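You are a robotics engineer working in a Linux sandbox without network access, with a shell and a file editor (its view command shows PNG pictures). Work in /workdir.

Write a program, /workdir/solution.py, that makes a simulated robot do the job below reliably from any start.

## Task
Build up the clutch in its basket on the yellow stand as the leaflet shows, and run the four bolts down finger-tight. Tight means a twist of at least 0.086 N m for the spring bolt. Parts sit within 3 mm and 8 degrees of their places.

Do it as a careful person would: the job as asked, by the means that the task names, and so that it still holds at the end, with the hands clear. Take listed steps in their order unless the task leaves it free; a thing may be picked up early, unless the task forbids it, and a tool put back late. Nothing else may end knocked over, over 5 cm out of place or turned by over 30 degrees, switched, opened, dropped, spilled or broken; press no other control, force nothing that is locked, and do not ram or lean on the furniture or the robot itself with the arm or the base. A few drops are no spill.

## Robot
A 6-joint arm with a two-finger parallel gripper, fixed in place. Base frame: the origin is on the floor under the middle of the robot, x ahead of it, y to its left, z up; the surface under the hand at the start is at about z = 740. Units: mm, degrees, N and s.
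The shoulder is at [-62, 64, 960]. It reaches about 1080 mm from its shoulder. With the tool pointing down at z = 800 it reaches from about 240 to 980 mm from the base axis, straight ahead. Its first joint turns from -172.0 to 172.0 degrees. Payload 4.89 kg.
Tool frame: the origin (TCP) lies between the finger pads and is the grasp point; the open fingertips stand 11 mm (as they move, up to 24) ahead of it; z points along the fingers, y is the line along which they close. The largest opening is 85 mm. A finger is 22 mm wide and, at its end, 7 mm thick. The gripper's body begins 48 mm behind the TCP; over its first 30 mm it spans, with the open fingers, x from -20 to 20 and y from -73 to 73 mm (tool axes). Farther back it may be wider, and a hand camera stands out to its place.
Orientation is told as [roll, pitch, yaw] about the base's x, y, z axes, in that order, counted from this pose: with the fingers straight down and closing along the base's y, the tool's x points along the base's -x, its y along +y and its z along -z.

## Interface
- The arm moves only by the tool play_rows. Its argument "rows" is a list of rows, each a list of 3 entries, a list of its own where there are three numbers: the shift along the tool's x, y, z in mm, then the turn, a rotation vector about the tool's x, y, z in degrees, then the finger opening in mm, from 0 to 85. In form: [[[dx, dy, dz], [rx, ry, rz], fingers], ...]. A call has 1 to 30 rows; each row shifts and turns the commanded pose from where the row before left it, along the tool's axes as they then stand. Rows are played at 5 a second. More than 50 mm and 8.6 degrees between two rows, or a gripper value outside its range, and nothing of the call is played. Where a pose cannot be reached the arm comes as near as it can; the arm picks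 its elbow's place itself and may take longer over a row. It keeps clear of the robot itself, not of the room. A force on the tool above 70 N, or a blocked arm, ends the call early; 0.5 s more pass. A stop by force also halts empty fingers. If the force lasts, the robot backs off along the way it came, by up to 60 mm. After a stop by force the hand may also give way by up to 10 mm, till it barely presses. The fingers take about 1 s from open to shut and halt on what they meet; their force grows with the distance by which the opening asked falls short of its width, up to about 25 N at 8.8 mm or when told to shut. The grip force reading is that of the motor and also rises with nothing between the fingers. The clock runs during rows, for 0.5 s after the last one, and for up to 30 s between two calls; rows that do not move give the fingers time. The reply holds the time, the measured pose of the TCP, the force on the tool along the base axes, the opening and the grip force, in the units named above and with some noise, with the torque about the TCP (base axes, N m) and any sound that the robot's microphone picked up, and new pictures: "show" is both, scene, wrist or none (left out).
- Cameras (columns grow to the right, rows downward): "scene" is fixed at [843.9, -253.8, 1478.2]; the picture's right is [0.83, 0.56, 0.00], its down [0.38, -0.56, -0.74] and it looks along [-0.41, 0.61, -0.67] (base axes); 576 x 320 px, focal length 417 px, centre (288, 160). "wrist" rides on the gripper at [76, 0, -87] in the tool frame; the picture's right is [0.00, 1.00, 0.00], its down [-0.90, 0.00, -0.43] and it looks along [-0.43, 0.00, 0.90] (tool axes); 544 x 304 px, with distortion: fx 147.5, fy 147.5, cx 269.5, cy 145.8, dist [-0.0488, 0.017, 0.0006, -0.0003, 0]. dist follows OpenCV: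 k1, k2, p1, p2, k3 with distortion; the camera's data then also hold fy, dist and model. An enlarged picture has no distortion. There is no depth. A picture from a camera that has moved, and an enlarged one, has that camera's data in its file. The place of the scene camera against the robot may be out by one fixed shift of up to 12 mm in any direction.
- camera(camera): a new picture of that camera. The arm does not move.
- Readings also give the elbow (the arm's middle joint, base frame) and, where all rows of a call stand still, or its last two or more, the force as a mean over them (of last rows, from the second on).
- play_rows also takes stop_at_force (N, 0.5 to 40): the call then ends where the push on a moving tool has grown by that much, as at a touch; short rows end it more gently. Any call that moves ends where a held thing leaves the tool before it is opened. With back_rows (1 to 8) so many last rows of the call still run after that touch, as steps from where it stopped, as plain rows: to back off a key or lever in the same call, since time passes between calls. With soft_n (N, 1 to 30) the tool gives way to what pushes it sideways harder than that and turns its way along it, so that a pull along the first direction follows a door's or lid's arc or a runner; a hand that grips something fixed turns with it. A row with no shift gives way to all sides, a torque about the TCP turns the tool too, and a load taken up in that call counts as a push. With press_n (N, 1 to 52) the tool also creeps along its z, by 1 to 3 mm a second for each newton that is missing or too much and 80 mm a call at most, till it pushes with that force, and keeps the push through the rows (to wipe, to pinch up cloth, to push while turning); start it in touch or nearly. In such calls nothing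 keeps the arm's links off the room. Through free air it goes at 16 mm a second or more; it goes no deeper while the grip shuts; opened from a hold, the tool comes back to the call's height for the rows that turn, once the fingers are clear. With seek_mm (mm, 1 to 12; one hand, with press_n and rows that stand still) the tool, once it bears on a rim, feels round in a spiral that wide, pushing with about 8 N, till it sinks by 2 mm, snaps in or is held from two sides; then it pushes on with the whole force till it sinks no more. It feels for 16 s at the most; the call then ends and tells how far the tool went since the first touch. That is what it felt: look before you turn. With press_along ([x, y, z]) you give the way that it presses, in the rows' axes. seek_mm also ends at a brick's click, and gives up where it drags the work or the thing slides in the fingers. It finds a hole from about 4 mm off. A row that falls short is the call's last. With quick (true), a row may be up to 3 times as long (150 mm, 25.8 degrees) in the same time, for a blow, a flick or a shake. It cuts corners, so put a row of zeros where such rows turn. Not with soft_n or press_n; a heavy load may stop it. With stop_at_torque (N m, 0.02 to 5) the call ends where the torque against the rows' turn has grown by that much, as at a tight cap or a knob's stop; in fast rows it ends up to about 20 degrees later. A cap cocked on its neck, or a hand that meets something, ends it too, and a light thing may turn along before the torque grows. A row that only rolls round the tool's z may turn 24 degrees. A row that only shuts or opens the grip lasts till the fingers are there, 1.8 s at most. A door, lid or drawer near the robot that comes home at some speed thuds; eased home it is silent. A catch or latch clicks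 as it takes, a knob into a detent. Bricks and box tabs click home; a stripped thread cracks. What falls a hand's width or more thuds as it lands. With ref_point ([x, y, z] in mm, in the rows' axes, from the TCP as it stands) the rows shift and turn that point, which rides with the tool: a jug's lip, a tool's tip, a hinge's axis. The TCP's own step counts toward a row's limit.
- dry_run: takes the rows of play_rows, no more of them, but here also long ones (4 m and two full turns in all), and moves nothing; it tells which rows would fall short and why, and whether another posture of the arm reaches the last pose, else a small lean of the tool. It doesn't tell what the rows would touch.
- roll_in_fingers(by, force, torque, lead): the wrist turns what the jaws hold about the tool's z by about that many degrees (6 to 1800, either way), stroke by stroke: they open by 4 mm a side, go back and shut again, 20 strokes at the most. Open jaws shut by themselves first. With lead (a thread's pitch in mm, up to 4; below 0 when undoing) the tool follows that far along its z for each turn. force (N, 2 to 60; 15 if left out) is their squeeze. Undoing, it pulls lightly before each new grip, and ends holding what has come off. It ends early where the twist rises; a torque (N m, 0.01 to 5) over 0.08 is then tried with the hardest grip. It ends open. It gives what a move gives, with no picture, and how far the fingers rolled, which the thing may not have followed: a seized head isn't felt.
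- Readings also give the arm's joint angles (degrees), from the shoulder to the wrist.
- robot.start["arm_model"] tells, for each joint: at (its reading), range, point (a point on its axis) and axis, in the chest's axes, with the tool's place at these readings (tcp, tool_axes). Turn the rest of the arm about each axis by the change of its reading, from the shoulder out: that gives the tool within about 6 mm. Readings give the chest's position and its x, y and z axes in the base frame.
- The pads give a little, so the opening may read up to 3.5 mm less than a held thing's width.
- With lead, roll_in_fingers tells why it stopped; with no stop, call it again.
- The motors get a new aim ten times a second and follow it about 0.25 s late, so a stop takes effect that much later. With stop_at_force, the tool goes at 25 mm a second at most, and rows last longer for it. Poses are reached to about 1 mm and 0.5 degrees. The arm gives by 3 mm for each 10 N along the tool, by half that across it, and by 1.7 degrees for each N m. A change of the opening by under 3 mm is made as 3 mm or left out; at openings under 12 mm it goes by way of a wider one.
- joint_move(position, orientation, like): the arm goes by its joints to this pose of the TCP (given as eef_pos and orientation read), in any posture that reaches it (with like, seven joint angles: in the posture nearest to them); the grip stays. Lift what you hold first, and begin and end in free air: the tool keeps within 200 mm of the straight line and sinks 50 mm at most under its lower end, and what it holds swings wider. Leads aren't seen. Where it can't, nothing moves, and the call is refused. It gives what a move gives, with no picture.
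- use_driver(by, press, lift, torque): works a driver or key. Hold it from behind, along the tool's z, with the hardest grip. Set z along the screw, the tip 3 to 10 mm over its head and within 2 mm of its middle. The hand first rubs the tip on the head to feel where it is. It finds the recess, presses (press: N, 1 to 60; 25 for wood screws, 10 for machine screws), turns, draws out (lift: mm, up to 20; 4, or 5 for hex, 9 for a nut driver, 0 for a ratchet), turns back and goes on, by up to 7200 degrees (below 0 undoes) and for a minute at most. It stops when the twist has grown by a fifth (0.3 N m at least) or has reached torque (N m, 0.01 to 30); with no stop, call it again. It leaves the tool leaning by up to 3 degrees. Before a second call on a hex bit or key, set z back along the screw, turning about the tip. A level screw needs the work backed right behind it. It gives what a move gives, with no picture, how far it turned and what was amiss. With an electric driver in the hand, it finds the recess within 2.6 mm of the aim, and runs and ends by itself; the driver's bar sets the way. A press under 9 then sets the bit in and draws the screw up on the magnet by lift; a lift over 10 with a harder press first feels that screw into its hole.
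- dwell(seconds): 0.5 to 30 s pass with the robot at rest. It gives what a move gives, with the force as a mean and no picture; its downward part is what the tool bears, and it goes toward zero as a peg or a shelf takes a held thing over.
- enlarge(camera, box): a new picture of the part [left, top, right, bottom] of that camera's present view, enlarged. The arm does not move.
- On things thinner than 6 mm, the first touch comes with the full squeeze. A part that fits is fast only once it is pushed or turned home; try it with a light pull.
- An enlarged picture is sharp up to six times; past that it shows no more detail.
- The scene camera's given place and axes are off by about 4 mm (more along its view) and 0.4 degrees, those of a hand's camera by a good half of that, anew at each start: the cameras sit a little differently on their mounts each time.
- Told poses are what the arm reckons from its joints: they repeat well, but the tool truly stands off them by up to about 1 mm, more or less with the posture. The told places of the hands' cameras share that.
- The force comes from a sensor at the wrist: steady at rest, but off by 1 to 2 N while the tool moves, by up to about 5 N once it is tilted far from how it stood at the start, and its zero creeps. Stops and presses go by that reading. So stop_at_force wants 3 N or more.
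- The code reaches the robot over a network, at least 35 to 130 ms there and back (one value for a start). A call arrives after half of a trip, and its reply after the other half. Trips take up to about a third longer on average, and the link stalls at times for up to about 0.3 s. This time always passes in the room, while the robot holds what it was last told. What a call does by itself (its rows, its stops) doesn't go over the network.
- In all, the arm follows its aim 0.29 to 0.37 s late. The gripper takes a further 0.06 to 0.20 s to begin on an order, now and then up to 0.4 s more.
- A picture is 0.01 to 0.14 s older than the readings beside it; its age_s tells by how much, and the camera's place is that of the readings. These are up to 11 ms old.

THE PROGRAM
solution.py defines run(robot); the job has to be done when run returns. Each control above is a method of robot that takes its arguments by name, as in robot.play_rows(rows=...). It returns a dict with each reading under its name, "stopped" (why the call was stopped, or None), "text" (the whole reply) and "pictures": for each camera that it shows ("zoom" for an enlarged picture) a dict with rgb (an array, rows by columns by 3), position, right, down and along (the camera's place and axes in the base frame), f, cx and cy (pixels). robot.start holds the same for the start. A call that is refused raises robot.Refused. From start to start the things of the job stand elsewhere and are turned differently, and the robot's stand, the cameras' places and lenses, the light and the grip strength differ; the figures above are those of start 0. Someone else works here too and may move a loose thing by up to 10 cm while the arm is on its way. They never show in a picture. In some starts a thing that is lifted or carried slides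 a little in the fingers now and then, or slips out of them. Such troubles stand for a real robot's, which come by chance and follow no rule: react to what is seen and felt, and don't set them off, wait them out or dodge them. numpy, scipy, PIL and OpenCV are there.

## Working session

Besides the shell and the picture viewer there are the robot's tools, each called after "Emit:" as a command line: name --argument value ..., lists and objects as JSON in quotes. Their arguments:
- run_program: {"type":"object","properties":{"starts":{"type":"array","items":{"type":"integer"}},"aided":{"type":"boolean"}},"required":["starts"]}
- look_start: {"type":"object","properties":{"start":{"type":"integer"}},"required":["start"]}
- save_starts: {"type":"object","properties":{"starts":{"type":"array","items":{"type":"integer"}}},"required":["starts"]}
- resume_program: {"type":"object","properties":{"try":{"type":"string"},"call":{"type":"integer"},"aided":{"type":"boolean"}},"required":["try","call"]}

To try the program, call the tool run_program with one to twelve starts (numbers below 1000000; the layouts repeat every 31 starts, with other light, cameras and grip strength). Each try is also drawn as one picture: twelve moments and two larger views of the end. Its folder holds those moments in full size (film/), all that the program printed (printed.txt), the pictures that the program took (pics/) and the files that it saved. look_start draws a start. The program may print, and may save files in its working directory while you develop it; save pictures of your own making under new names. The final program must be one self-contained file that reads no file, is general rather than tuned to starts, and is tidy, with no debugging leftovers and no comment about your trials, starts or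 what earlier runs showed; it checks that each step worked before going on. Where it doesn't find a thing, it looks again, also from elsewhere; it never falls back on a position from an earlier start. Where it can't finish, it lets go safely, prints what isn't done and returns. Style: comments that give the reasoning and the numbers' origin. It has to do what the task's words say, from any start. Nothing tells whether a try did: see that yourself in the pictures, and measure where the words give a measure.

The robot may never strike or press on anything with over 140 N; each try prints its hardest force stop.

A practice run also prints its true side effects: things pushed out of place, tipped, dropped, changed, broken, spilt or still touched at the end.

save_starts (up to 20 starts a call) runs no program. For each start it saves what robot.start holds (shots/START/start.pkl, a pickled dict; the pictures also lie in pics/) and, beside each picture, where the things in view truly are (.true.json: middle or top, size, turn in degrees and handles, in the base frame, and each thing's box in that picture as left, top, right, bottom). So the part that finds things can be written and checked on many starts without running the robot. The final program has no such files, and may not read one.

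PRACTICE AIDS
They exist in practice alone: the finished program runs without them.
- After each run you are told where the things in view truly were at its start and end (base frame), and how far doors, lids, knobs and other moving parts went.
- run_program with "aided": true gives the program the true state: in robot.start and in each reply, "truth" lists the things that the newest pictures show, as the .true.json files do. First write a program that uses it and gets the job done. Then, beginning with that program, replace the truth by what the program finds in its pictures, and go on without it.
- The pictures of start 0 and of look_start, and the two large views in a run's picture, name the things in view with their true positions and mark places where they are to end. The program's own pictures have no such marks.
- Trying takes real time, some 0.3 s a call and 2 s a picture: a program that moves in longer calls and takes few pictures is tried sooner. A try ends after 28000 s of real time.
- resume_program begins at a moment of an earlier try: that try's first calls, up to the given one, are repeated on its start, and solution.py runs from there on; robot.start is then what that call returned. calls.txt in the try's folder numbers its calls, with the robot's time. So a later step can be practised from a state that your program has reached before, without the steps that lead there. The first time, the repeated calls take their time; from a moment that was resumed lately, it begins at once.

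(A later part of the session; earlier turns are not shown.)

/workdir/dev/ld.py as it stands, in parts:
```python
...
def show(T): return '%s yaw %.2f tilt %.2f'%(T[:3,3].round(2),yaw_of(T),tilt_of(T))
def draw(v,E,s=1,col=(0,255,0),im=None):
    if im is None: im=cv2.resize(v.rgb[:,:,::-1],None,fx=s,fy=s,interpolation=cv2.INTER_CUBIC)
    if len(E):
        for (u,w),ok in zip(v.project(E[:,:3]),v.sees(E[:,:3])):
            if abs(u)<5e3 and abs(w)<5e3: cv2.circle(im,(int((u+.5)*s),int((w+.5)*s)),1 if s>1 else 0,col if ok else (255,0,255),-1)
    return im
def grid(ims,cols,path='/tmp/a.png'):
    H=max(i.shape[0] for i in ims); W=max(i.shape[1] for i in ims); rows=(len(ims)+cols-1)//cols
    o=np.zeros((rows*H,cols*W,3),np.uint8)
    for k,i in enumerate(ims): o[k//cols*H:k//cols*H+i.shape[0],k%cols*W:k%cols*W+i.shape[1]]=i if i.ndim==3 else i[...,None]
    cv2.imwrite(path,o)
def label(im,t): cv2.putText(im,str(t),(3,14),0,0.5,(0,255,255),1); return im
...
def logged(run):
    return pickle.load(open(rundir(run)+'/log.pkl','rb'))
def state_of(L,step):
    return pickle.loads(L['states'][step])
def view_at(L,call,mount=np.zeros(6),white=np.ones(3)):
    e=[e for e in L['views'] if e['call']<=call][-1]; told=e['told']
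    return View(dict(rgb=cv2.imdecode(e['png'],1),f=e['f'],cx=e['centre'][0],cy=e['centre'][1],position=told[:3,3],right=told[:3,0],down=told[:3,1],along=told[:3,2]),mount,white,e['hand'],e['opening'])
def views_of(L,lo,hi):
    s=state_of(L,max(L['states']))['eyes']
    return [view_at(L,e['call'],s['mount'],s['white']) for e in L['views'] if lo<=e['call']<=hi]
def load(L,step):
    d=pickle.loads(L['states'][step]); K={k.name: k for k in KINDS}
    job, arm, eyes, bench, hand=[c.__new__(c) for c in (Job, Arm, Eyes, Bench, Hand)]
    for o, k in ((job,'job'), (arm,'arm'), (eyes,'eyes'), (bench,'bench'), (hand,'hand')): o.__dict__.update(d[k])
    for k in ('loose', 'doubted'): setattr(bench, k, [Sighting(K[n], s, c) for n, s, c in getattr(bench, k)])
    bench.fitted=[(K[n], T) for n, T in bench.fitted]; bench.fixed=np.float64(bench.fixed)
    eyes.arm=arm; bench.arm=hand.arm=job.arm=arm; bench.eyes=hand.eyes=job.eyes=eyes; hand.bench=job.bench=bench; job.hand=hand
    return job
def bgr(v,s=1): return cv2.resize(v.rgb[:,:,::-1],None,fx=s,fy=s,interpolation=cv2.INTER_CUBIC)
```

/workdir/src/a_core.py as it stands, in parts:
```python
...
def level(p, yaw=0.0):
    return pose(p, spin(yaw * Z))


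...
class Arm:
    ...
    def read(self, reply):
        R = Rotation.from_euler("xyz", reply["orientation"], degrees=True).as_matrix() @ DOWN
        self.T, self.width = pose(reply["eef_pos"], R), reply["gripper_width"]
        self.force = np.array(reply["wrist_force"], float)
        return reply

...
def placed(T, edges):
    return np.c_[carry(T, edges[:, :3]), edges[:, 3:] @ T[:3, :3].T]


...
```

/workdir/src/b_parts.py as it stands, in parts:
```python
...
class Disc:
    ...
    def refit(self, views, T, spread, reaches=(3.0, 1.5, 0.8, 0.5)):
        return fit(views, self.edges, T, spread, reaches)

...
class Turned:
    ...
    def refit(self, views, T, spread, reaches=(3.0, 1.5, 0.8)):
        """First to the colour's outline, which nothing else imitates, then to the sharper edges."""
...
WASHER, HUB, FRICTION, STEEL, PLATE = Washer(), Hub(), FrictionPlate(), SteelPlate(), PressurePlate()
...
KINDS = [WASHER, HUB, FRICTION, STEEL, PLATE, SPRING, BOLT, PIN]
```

```bash
cd /workdir; echo S7; grep -n "" runs/017_start7/printed.txt | sed -n '1,200p' | awk -F'[][ ]' '{print}' | sed -n '18,42p' | cut -c1-260; echo S13; sed -n '10,55p' runs/017_start13/printed.txt | cut -c1-260; ls runs/017_start7 runs/017_start7/film
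```

```text
S7
18:[66 142]  picked w63.1
19:[68 147]   in hand moved [ 1.04 -0.28 -0.1 ] [ 0.1 -0.2 -0.2] share 0.75 at [362.2 443.3 838.8] TRUE [363.0, 443.0, 839.0] y174.0 t0 z[815.0, 863.0]
20:[68 147]   aim off [-0.29 -0.36  0.  ] share 0.74
21:[70 152]    feel True went 31.4 of 35.6 [-0.8  0.  -1.4]
22:[70 152]  inserted [-0.3 -0.2 28.2] y0.3 t0.3 left 0.2
23:[76 163]  confirmed hub [363.1 444.1 768.1] y-5.9 t0.3 0.80 TRUE [363.0, 444.0, 791.0] y174.0 t0 z[768.0, 815.0]
24:[76 163] == STEP 4 fit a friction plate cpu 27
25:[82 170]  locate friction plate [186. 497.] -> [185.3 496.3 756. ] y8.1 t0.7 mid [185.3 496.3 757.5] 0.62 TRUE [186.0, 496.0, 758.0] y-4.0 t0 z[757.0, 760.0]
26:[82 170]  grip yaw -262 lean -0 w18.0 seat True merit 2.0 H [  0.  -50.3  22.2] askew 0
27:[88 184]  picked w17.5
28:[90 188]   in hand moved [ 1.13 -0.55 -0.25] [0.6 0.1 0.8] share 0.69 at [363.5 443.2 821.7] TRUE [364.0, 443.0, 822.0] y-18.0 t0 z[821.0, 824.0]
29:[90 188]   aim off [-0.15 -0.5   0.  ] share 0.73
30:[94 195]  inserted [-0.6  0.5 52.3] y0.2 t0.3 left 0.3
31:[100 208] TROUBLE the friction plate is not seen in its place | last refit ('friction plate', '[363.1 443.7 771.9] y-6.3 t0.0', '[363.1 443.7 771.9] y-7.1 t0.3', np.float64(0.28))
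32:Trying again: the friction plate is not seen in its place.
33:[108 220]  locate friction plate [ 37. 506.] -> [ 35.6 505.4 756.3] y-3.7 t0.1 mid [ 35.6 505.4 757.8] 0.88 TRUE [36.0, 505.0, 758.0] y-4.0 t0 z[757.0, 760.0]
34:[108 220]  grip yaw 86 lean -0 w18.0 seat True merit 2.0 H [ -0.  -50.3  22.2] askew 0
35:[116 234]  picked w17.1
36:[118 240]   in hand moved [ 0.95 -0.26 -0.17] [0.7 0.  0.3] share 0.87 at [362.5 444.  820.8] TRUE [363.0, 445.0, 793.0] y-18.0 t0 z[792.0, 795.0]
37:[118 240]   aim off [-0.15 -0.24  0.  ] share 0.70
38:[122 246]    feel True went 7.0 of 11.3 [-0.3 -0.4  0.9]
39:[125 251]   in hand moved [ 0.05  0.01 -0.05] [ 0.1 -0.   0. ] share 0.91 at [362.7 444.5 820.9] TRUE [363.0, 445.0, 793.0] y-18.0 t0 z[792.0, 795.0]
40:[125 251]   aim off [-0.24 -0.4   0.  ] share 0.73
41:[127 255]    feel True went 7.8 of 11.8 [-0.1 -0.3  1.4]
42:[128 257] TROUBLE the friction plate does not go on | last refit ('friction plate', '[362.2 439.6 819.4] y-6.2 t0.4', '[362.8 439.9 819.3] y-6.1 t0.2', np.float64(0.34))
S13
[44 106]   in hand moved [1.98 1.18 0.15] [ 0.2 -1.  -0. ] share 0.90 at [ -9.8 678.8 810.5] TRUE [-10.0, 678.0, 812.0] y40.0 t0 z[811.0, 813.0]
[44 106]   aim off [ 0.05 -0.36 -0.  ] share 0.94
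[47 112]    feel True went 25.7 of 31.2 [0.6 0.2 0.3]
[47 112]  inserted [ 0.2 -0.  28.5] y-45.0 t0.4 left 1.5
[53 124]  confirmed thrust washer [ -8.9 680.2 765.7] y42.2 t0.7 0.87 TRUE [-9.0, 679.0, 767.0] y40.0 t0 z[766.0, 768.0]
[53 124] == STEP 3 fit the hub cpu 24
[59 133]  locate hub [ 11. 453.] -> [ 14.7 447.6 748.6] y42.2 t0.1 mid [ 14.7 447.6 772.1] 0.80 TRUE [15.0, 446.0, 772.0] y42.0 t0 z[749.0, 796.0]
[59 133]  grip yaw 87 lean -0 w63.0 seat True merit 0.0 H [ 0.   0.  48.9] askew 0
[66 149]  picked w63.3
[68 154]   in hand moved [1.57 1.46 0.11] [-0.3  0.1 -3.4] share 0.73 at [-10.  679.4 838.7] TRUE [-10.0, 679.0, 839.0] y41.0 t0 z[815.0, 863.0]
[68 154]   aim off [-0.07 -0.48  0.  ] share 0.75
[70 158]    feel True went 17.5 of 35.9 [-0.1  1.2 -2.3]
[71 167] SEEK stopped in row 2: it sank and bears again, or is held from two sides; the commanded pose is now the measured one [-9.7, 679.2, 816.1] [-0.3, -0.5, -0.1] | the tool went since the first touch: [0.0, -1.1, -0.8]
[71 167]  inserted [-1.3  0.1 28. ] y1.6 t0.7 left -0.0
[77 179]  confirmed hub [ -9.8 679.3 767.3] y41.3 t0.6 0.67 TRUE [-10.0, 678.0, 791.0] y39.0 t0 z[768.0, 815.0]
[77 179] == STEP 4 fit a friction plate cpu 27
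[83 186]  locate friction plate [-129.  529.] -> [-128.9  530.1  755.8] y0.1 t0.2 mid [-128.9  530.1  757.3] 0.88 TRUE [-129.0, 529.0, 758.0] y45.0 t0 z[757.0, 760.0]
[83 186]  grip yaw -225 lean -0 w18.0 seat True merit 2.0 H [ -0.  -50.3  22.2] askew 0
[90 201]  picked w17.1
[92 206]   in hand moved [-0.65  0.47 -0.33] [ 1.2  0.3 -1.2] share 0.92 at [-10.2 682.4 820.6] TRUE [-10.0, 681.0, 822.0] y42.0 t1 z[820.0, 825.0]
[92 206]   aim off [-0.1  -0.34  0.  ] share 0.77
[95 212]  inserted [-0.4 -0.4 52.8] y-45.1 t0.2 left 1.2
[101 225]  confirmed friction plate [-10.8 678.8 771.9] y40.5 t0.1 0.71 TRUE [-11.0, 678.0, 773.0] y40.0 t0 z[772.0, 775.0]
[101 225] == STEP 5 fit a steel plate cpu 28
[107 236]  locate steel plate [256. 905.] -> [256.6 905.6 756.4] y40.7 t0.2 mid [256.6 905.6 757.4] 0.94 TRUE [257.0, 904.0, 758.0] y41.0 t0 z[757.0, 759.0]
[107 236]  grip yaw -229 lean -0 w14.2 seat True merit 2.0 H [  0.  -45.2  22.3] askew 0
[113 250]  picked w13.2
[115 256]   in hand moved [ 0.44  1.57 -0.13] [ 0.2  0.1 -0.3] share 0.95 at [ -9.8 680.7 822.5] TRUE [-10.0, 680.0, 823.0] y41.0 t0 z[822.0, 824.0]
[115 256]   aim off [-0.09 -0.3  -0.  ] share 0.78
[117 260]  inserted [-0.1 -0.4 55.4] y0.9 t0.3 left 0.3
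[123 272] TROUBLE the steel plate is not seen in its place | last refit ('steel plate', '[ -9.8 679.3 774.3] y41.3 t0.0', '[ -9.4 680.  774. ] y41.5 t0.2', np.float64(0.29))
Trying again: the steel plate is not seen in its place.
[131 284]  locate steel plate [355. 793.] -> [354.2 791.5 756.6] y40.7 t0.3 mid [354.2 791.5 757.6] 0.98 TRUE [354.0, 790.0, 758.0] y41.0 t0 z[757.0, 759.0]
[131 284]  grip yaw -229 lean -0 w14.2 seat True merit 2.0 H [  0.  -45.2  22.3] askew 0
[138 300]  picked w13.2
[140 306]   in hand moved [ 0.55  1.56 -0.13] [ 0.2  0.2 -0.5] share 0.97 at [ -9.8 680.5 821.7] TRUE [-10.0, 679.0, 822.0] y42.0 t0 z[821.0, 823.0]
[140 306]   aim off [-0.06 -0.34  0.  ] share 0.78
[144 313]  inserted [ 0.3 -0.9 55. ] y0.8 t0.1 left 0.2
[150 326] TROUBLE the steel plate is not seen in its place | last refit ('steel plate', '[ -9.8 679.3 774.3] y41.3 t0.0', '[ -9.9 679.1 777.6] y40.6 t0.3', np.float64(0.63))
Trying again: the steel plate is not seen in its place.
[164 346] survey fric(-235,423 0.90) fric(-129,317 0.87) pres(143,807 1.15) spri(285,674 0.95) spri(150,469 0.88) spri(309,688 0.78) spri(180,711 0.78) bolt(279,724 0.96) bolt(220,746 0.90) bolt(166,591 0.61) bolt(376,691 0.60) lift(306,853 0.86) leaflet
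[164 346] TROUBLE no steel plate is in sight | last refit ('steel plate', '[ -9.8 679.3 774.3] y41.3 t0.0', '[ -9.9 679.1 777.6] y40.6 t0.3', np.float64(0.63))
Trying again: no steel plate is in sight.
[178 373] survey fric(-234,424 0.67) fric(-128,316 0.61) pres(143,809 1.16) spri(284,675 0.85) spri(308,688 0.84) spri(189,711 0.81) spri(152,467 0.72) bolt(279,723 0.89) bolt(220,747 0.84) bolt(165,594 0.64) bolt(374,693 0.57) lift(310,852 0.79) leaflet
[178 373] TROUBLE no steel plate is in sight | last refit ('steel plate', '[ -9.8 679.3 774.3] y41.3 t0.0', '[ -9.9 679.1 777.6] y40.6 t0.3', np.float64(0.63))
Trying again: no steel plate is in sight.
runs/017_start7:
calls.txt
film
film.png
log.pkl
pics
printed.txt
solution.py

runs/017_start7/film:
00_0s.png
01_21s.png
02_50s.png
03_93s.png
04_117s.png
05_142s.png
06_188s.png
07_227s.png
08_268s.png
09_319s.png
10_397s.png
11_462s.png
```

```bash
cd /workdir; cat > /tmp/t.py <<'E'
exec(open('dev/ld.py').read())
L=logged('017_start7'); v=views_of(L,77,100); print([e['call'] for e in L['views'] if 77<=e['call']<=100])
L2=logged('017_start13'); w=views_of(L2,96,150); c=[e['call'] for e in L2['views'] if 96<=e['call']<=150]; print(c)
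print(v[0].rgb.shape)
ims=[label(bgr(x),'7') for x in v[:3]+v[-2:-1]]+[label(bgr(x),'13 %d'%k) for x,k in zip(w,c) if k in (98,101,99,100,120,121,122,123,148,150)]
grid(ims,4)
E
python3 /tmp/t.py
```

```text
[78, 80, 82, 84, 90, 98, 100]
[99, 101, 103, 105, 107, 109, 115, 121, 123, 127, 129, 131, 133, 140, 148, 150]
(307, 544, 3)
```

View /tmp/a.png

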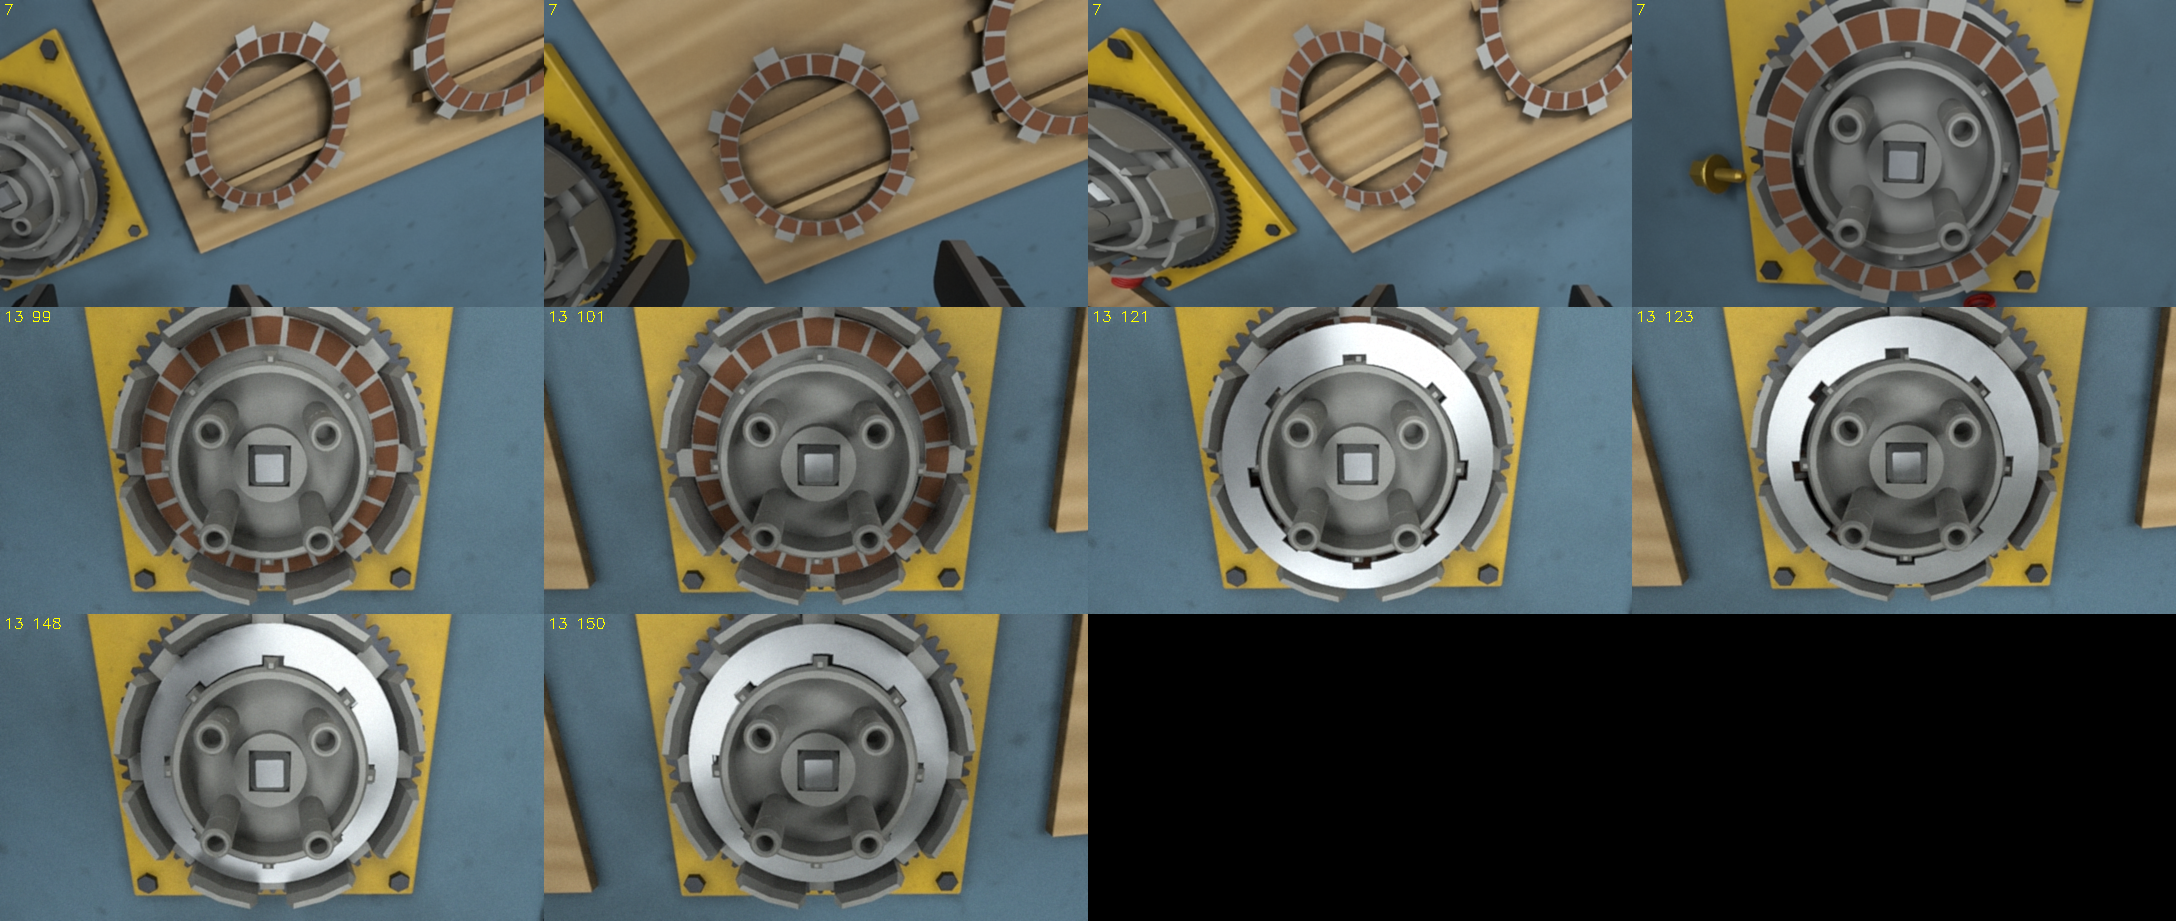

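```bash
cd /workdir; ls runs/017_start11/film; sed -n '/\[57[0-9] /,$p' runs/017_start11/printed.txt | cut -c1-220 | head -30; cat > /tmp/t.py <<'E'
exec(open('dev/ld.py').read())
L=logged('017_start11'); w=views_of(L,592,605)
ims=[bgr(x) for x in w]
L=logged('017_start10'); w=views_of(L,52,60)
ims+=[bgr(x) for x in w]
ims.append(cv2.resize(cv2.imread(sorted(glob.glob('runs/017_start11/film/*'))[-1]),(544,307)))
grid(ims,4)
E
python3 /tmp/t.py
```

```text
00_0s.png
01_43s.png
02_121s.png
03_175s.png
04_255s.png
05_398s.png
06_556s.png
07_863s.png
08_1048s.png
09_1225s.png
10_1585s.png
11_1856s.png
[573 1585] ROLL None | [393.9, 480.4, 850.5] [-1.2, -1.1, 0.0] [0.16, -0.19, 0.0] 18.7 | mean force: [-1.22, -0.97, -0.11] / fingers rolled: 1030.0 / strokes: 7
[574 1646] ROLL None | [393.5, 480.8, 848.8] [-1.3, -0.1, 0.4] [0.0, -0.19, 0.01] 18.7 | mean force: [-1.08, -0.06, 0.35] / fingers rolled: 900.0 / strokes: 6
[575 1680] ROLL the twist at the wrist rose to the torque asked for | [393.8, 480.2, 848.1] [-1.3, -0.3, -0.1] [0.04, -0.18, 0.01] 18.7 | mean force: [-1.15, -0.41, -0.08] / fingers rolled: 229.0 / strokes: 4 / stopped: 
[576 1682] == STEP 21 set a bolt in its post cpu 95
[582 1692]  locate bolt [731. 260.] -> [727.2 237.1 753.9] y18.5 t108.5 mid [730.4 248.8 749.9] 0.73 TRUE [431.0, 485.0, 816.0] y175.0 t0 z[803.0, 829.0]
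[582 1692]  grip yaw 74 lean -10 w13.0 seat False merit 0.6 H [29.6 -0.  18.2] askew 98
[589 1708]  picked w12.5
[590 1712] STOPPED stopped in row 8: the held thing left the tool; the commande [728.0, 278.9, 880.3] of 30 since pick 3.5
[590 1712] SOUND heard: thud
[590 1712] TROUBLE the part slipped out of the fingers | last refit ('bolt', '[727.2 237.1 753.9] y-155.6 t108.5', '[726.8 237.  753.9] y-155.8 t108.5', np.float64(0.86))
Trying again: the part slipped out of the fingers.
[591 1713] SOUND heard: thud, thud
[605 1734] survey lift(838,421 0.81) leaflet
[605 1734] TROUBLE no bolt is in sight | last refit ('bolt', '[727.2 237.1 753.9] y-155.6 t108.5', '[726.8 237.  753.9] y-155.8 t108.5', np.float64(0.86))
Trying again: no bolt is in sight.
[619 1755] survey bolt(-96,555 0.62) lift(838,422 0.82) leaflet
[626 1774]  locate bolt [-96. 556.] -> [-104.1  558.1  744.8] y3.6 t24.5 mid [-103.4  552.8  756.5] 0.31 TRUE [399.0, 444.0, 816.0] y-115.0 t0 z[803.0, 829.0]
[626 1774] TROUBLE no bolt is where one was seen | last refit ('bolt', '[-90.4 560.5 744.6] y40.0 t60.0', '[-89.6 559.  745.4] y29.0 t62.0', np.float64(0.23))
Trying again: no bolt is where one was seen.
[640 1797] survey bolt(339,398 0.35) lift(838,422 0.85) leaflet
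[646 1810]  locate bolt [340. 398.] -> [346.3 388.1 751.8] y38.1 t85.7 mid [350.2 400.3 752.7] 0.19 TRUE [399.0, 444.0, 816.0] y-115.0 t0 z[803.0, 829.0]
[646 1810] TROUBLE no bolt is where one was seen | last refit ('bolt', '[341.9 402.2 766.1] y40.0 t135.0', '[341.6 403.6 766. ] y35.9 t137.7', np.float64(0.16))
Trying again: no bolt is where one was seen.
[660 1833] survey bolt(-137,708 0.35) lift(838,421 0.76) leaflet
[667 1849]  locate bolt [-137.  709.] -> [-141.6  704.5  741.5] y24.0 t21.4 mid [-141.4  699.8  753.5] 0.25 TRUE [399.0, 444.0, 816.0] y-115.0 t0 z[803.0, 829.0]
[667 1849] TROUBLE no bolt is where one was seen | last refit ('bolt', '[-145.7  703.1  744.4] y40.0 t30.0', '[-144.3  702.9  744.3] y34.2 t23.5', np.float64(0.18))
Stopped, as no bolt is where one was seen. Not done: set a bolt in its post, run a bolt down, fit the lifter pin.
[670 1856] END
```

View /tmp/a.png

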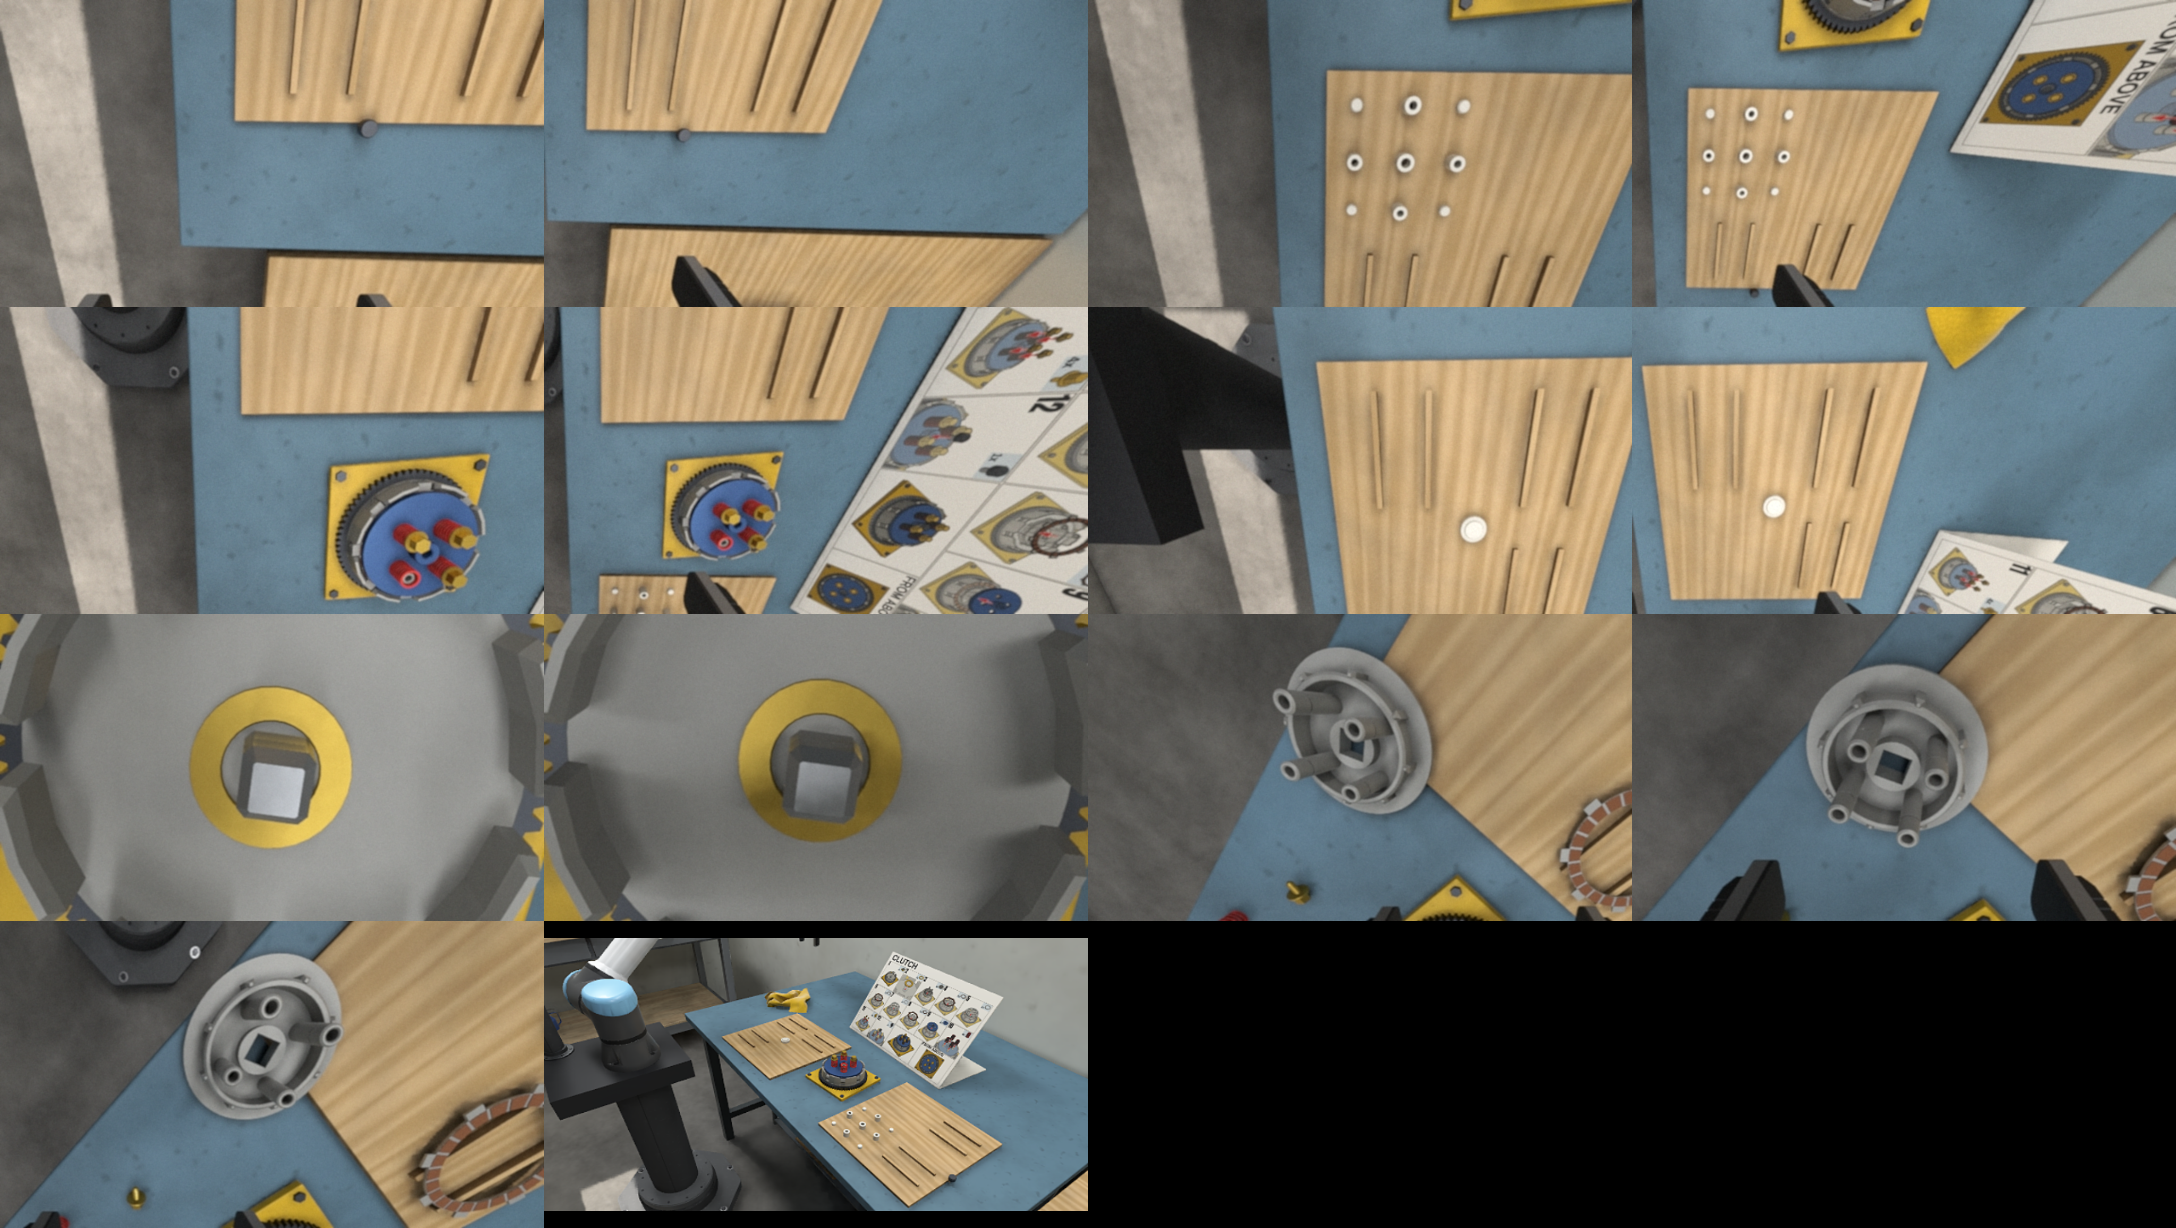

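```bash
cd /workdir; cp -r src dev/src_bak3; nproc; cat >> dev/ld.py <<'E'
import re
K={k.name:k for k in KINDS}
def runs_of(*pre): return [os.path.basename(d) for p in pre for d in sorted(glob.glob('/workdir/runs/%s_start*'%p), key=lambda d:int(d.split('start')[-1])) if os.path.exists(d+'/log.pkl')]
def lines_of(run):
    d='/workdir/runs/%s/'%run
    return open(d+('log.txt' if os.path.exists(d+'log.txt') else 'printed.txt')).read().split('\n')
def nums(s): return [float(x) for x in re.findall(r'-?\d+\.?\d*',s)]
def truth_of(l):
    m=re.search(r'TRUE \[(.*?)\] y(\S+) t(\S+) z\[(.*?)\]',l)
    return m and dict(c=np.array(nums(m[1])),yaw=float(m[2]) if m[2]!='None' else 0,tilt=float(m[3]) if m[3]!='None' else 0,z=nums(m[4]))
def last_views(L,call,n):
    s=state_of(L,max(L['states']))['eyes']
    return [view_at(L,e['call'],s['mount'],s['white']) for e in L['views'] if e['call']<=call][-n:] if 0 else [view_at(L,c,s['mount'],s['white']) for c in [e['call'] for e in L['views'] if e['call']<=call][-n:]]
def events(run,word):
    step=0
    for l in lines_of(run):
        m=re.match(r'\[(\d+) \d+\] == STEP (\d+)',l)
        if m: step=int(m[2])
        m=re.match(r'\[(\d+) \d+\] +'+word+r' ?(.*)',l)
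        if m: yield step,int(m[1]),m[2]
E
grep -h "confirmed" runs/017_start*/printed.txt | awk '{k=$4; for(i=1;i<=NF;i++) if($i=="TRUE") print k,$(i-1)}' | sort | awk '{a[$1]=a[$1]" "$2} END{for(k in a) print k,a[k]}' | sed 's/0\.//g'; echo; grep -h " locate" runs/017_start*/printed.txt | awk '{k=$4; for(i=1;i<=NF;i++) if($i=="TRUE") print k,$(i-1)}' | sort | awk '{a[$1]=a[$1]" "$2} END{for(k in a) print k,a[k]}' | sed 's/0\.//g'; grep -h "confirmed hub" runs/017_start*/printed.txt | cut -c1-140
```

```text
2
thrust  82 83 85 86 87 88 89 90 90 91 92 92
friction  64 68 69 70 71 74 74 78 79 79 79 79 80 80 80 83 83 84 84 85 85 86 86 87 89 90 91 91
steel  62 72 73 74 76 77 77 78 79 82 83 86 87 88 88 88 90 92
hub  62 67 75 80 80 81 82 86 88 89 91
bolt  57 61 61 62 63 64 65 66 66 66 67 67 67 67 68 68 68 69 71 71 73 73 73 73 73 73 74 74 80 86 88 88 90 93 98
pressure  74 79 82 83 84 85 87 88 92
lifter  90 95 96 97 98 98 99 99
spring  1.00 1.00 1.00 1.00 1.00 1.00 1.00 1.00 1.00 1.00 1.00 1.00 1.00 1.00 1.00 1.00 1.00 1.00 1.00 1.00 1.00 1.00 1.00 1.00 1.00 1.00 1.00 1.00 1.00 1.00 1.00 1.00 1.00 1.00 1.00 1.00

thrust  80 82 83 83 83 83 84 85 86 87 88 90
friction  62 64 80 80 82 82 83 83 83 83 84 85 85 86 86 86 88 88 88 90 90 90 91 91 91 91 92 92 92 92 93 93 93 94 94
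steel  88 92 93 94 94 94 94 95 96 96 96 96 97 97 97 98 98 98 98 99
hub  08 11 12 37 40 73 75 75 77 78 78 80 82 83 85 86
bolt  13 13 17 19 24 25 25 31 31 57 57 60 63 64 69 69 69 69 72 73 73 73 75 76 77 78 78 78 78 78 79 80 80 81 81 82 82 82 83 83 84 84 84 84 84 84 85 85 85 85 85 85 86 86 86 86 86 86 86 86 86 86 86 87 87 87 87 87 87 87 87 88 88 88 88 88 88 89 89 89 90 90 90 90 90 90 90 91 91 91 92 92 93 93 93 93 94 94
pressure  88 89 91 91 93 94 94 95 95 96
lifter  07 81 83 84 85 86 86 87 93 94 96 97
spring  00 86 86 90 95 95 95 96 96 96 97 97 97 97 98 98 98 98 98 99 99 99 1.00 1.00 1.00 1.00 1.00 1.00 1.00 1.00 1.00 1.00 1.00 1.00 1.00 1.00 1.00 1.00 1.00 1.00 1.00 1.00 1.00 1.00 1.00 1.00 1.00 1.00 1.00 1.00 1.00 1.00 1.00
[78 175]  confirmed hub [414.8 466.1 767.9] y6.4 t0.2 0.80 TRUE [416.0, 465.0, 791.0] y6.0 t0 z[768.0, 815.0]
[81 187]  confirmed hub [ 56.9 601.3 768.2] y57.9 t0.2 0.82 TRUE [57.0, 602.0, 791.0] y58.0 t0 z[768.0, 815.0]
[77 179]  confirmed hub [ -9.8 679.3 767.3] y41.3 t0.6 0.67 TRUE [-10.0, 678.0, 791.0] y39.0 t0 z[768.0, 815.0]
[75 159]  confirmed hub [420.  371.3 768. ] y-2.0 t0.2 0.89 TRUE [420.0, 370.0, 791.0] y-92.0 t0 z[768.0, 815.0]
[80 178]  confirmed hub [379.2 413.1 767.9] y91.0 t0.2 0.75 TRUE [379.0, 412.0, 791.0] y-89.0 t0 z[768.0, 815.0]
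[78 170]  confirmed hub [587.9 293.4 767.8] y-52.9 t0.2 0.86 TRUE [588.0, 292.0, 791.0] y127.0 t0 z[768.0, 815.0]
[78 169]  confirmed hub [413.3 401.4 768. ] y-10.5 t0.2 0.88 TRUE [414.0, 402.0, 791.0] y-101.0 t0 z[768.0, 815.0]
[79 173]  confirmed hub [407.5 365.7 768. ] y90.5 t0.6 0.62 TRUE [407.0, 364.0, 791.0] y178.0 t0 z[768.0, 815.0]
[76 163]  confirmed hub [363.1 444.1 768.1] y-5.9 t0.3 0.80 TRUE [363.0, 444.0, 791.0] y174.0 t0 z[768.0, 815.0]
[77 175]  confirmed hub [ 45.1 632.  768. ] y46.2 t0.2 0.81 TRUE [46.0, 633.0, 791.0] y-44.0 t0 z[768.0, 815.0]
[79 176]  confirmed hub [425.  387.2 767.4] y89.7 t0.1 0.91 TRUE [425.0, 387.0, 791.0] y180.0 t0 z[768.0, 815.0]
```

```bash
cd /workdir; cat > /tmp/t.py <<'E'
exec(open('dev/ld.py').read())
ims=[]
for run,call in (('017_start13',77),('017_start9',79)):
    L=logged(run); vs=last_views(L,call,2); job=load(L,4); T=job.bench.stand@job.hub
    for y in (0,-1,-2,-3,2):
        t,s=HUB.refit(vs,T@level((0,0,0),y),[2,2,1.5,1,1,6]); print(run,y,show(t),round(s,2))
    for v in vs[:1]: ims.append(draw(v,placed(T,HUB.edges),s=3)[:, 300:1330])
grid(ims,2)
E
python3 /tmp/t.py
```

```text
017_start13 0 [ -9.75 679.4  767.25] yaw 38.65 tilt 0.13 0.85
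017_start13 -1 [ -9.75 679.4  767.25] yaw 38.65 tilt 0.13 0.84
017_start13 -2 [ -9.75 679.4  767.24] yaw 38.65 tilt 0.13 0.84
017_start13 -3 [ -9.75 679.4  767.24] yaw 38.66 tilt 0.13 0.84
017_start13 2 [ -9.78 679.36 767.46] yaw 42.16 tilt 0.05 0.66
017_start9 0 [425.01 387.15 767.42] yaw 89.71 tilt 0.11 0.91
017_start9 -1 [425.01 387.15 767.42] yaw 89.70 tilt 0.12 0.91
017_start9 -2 [425.01 387.15 767.41] yaw 89.69 tilt 0.11 0.91
017_start9 -3 [424.96 387.14 767.57] yaw 86.76 tilt 0.33 0.77
017_start9 2 [425.01 387.15 767.41] yaw 89.73 tilt 0.12 0.91
```

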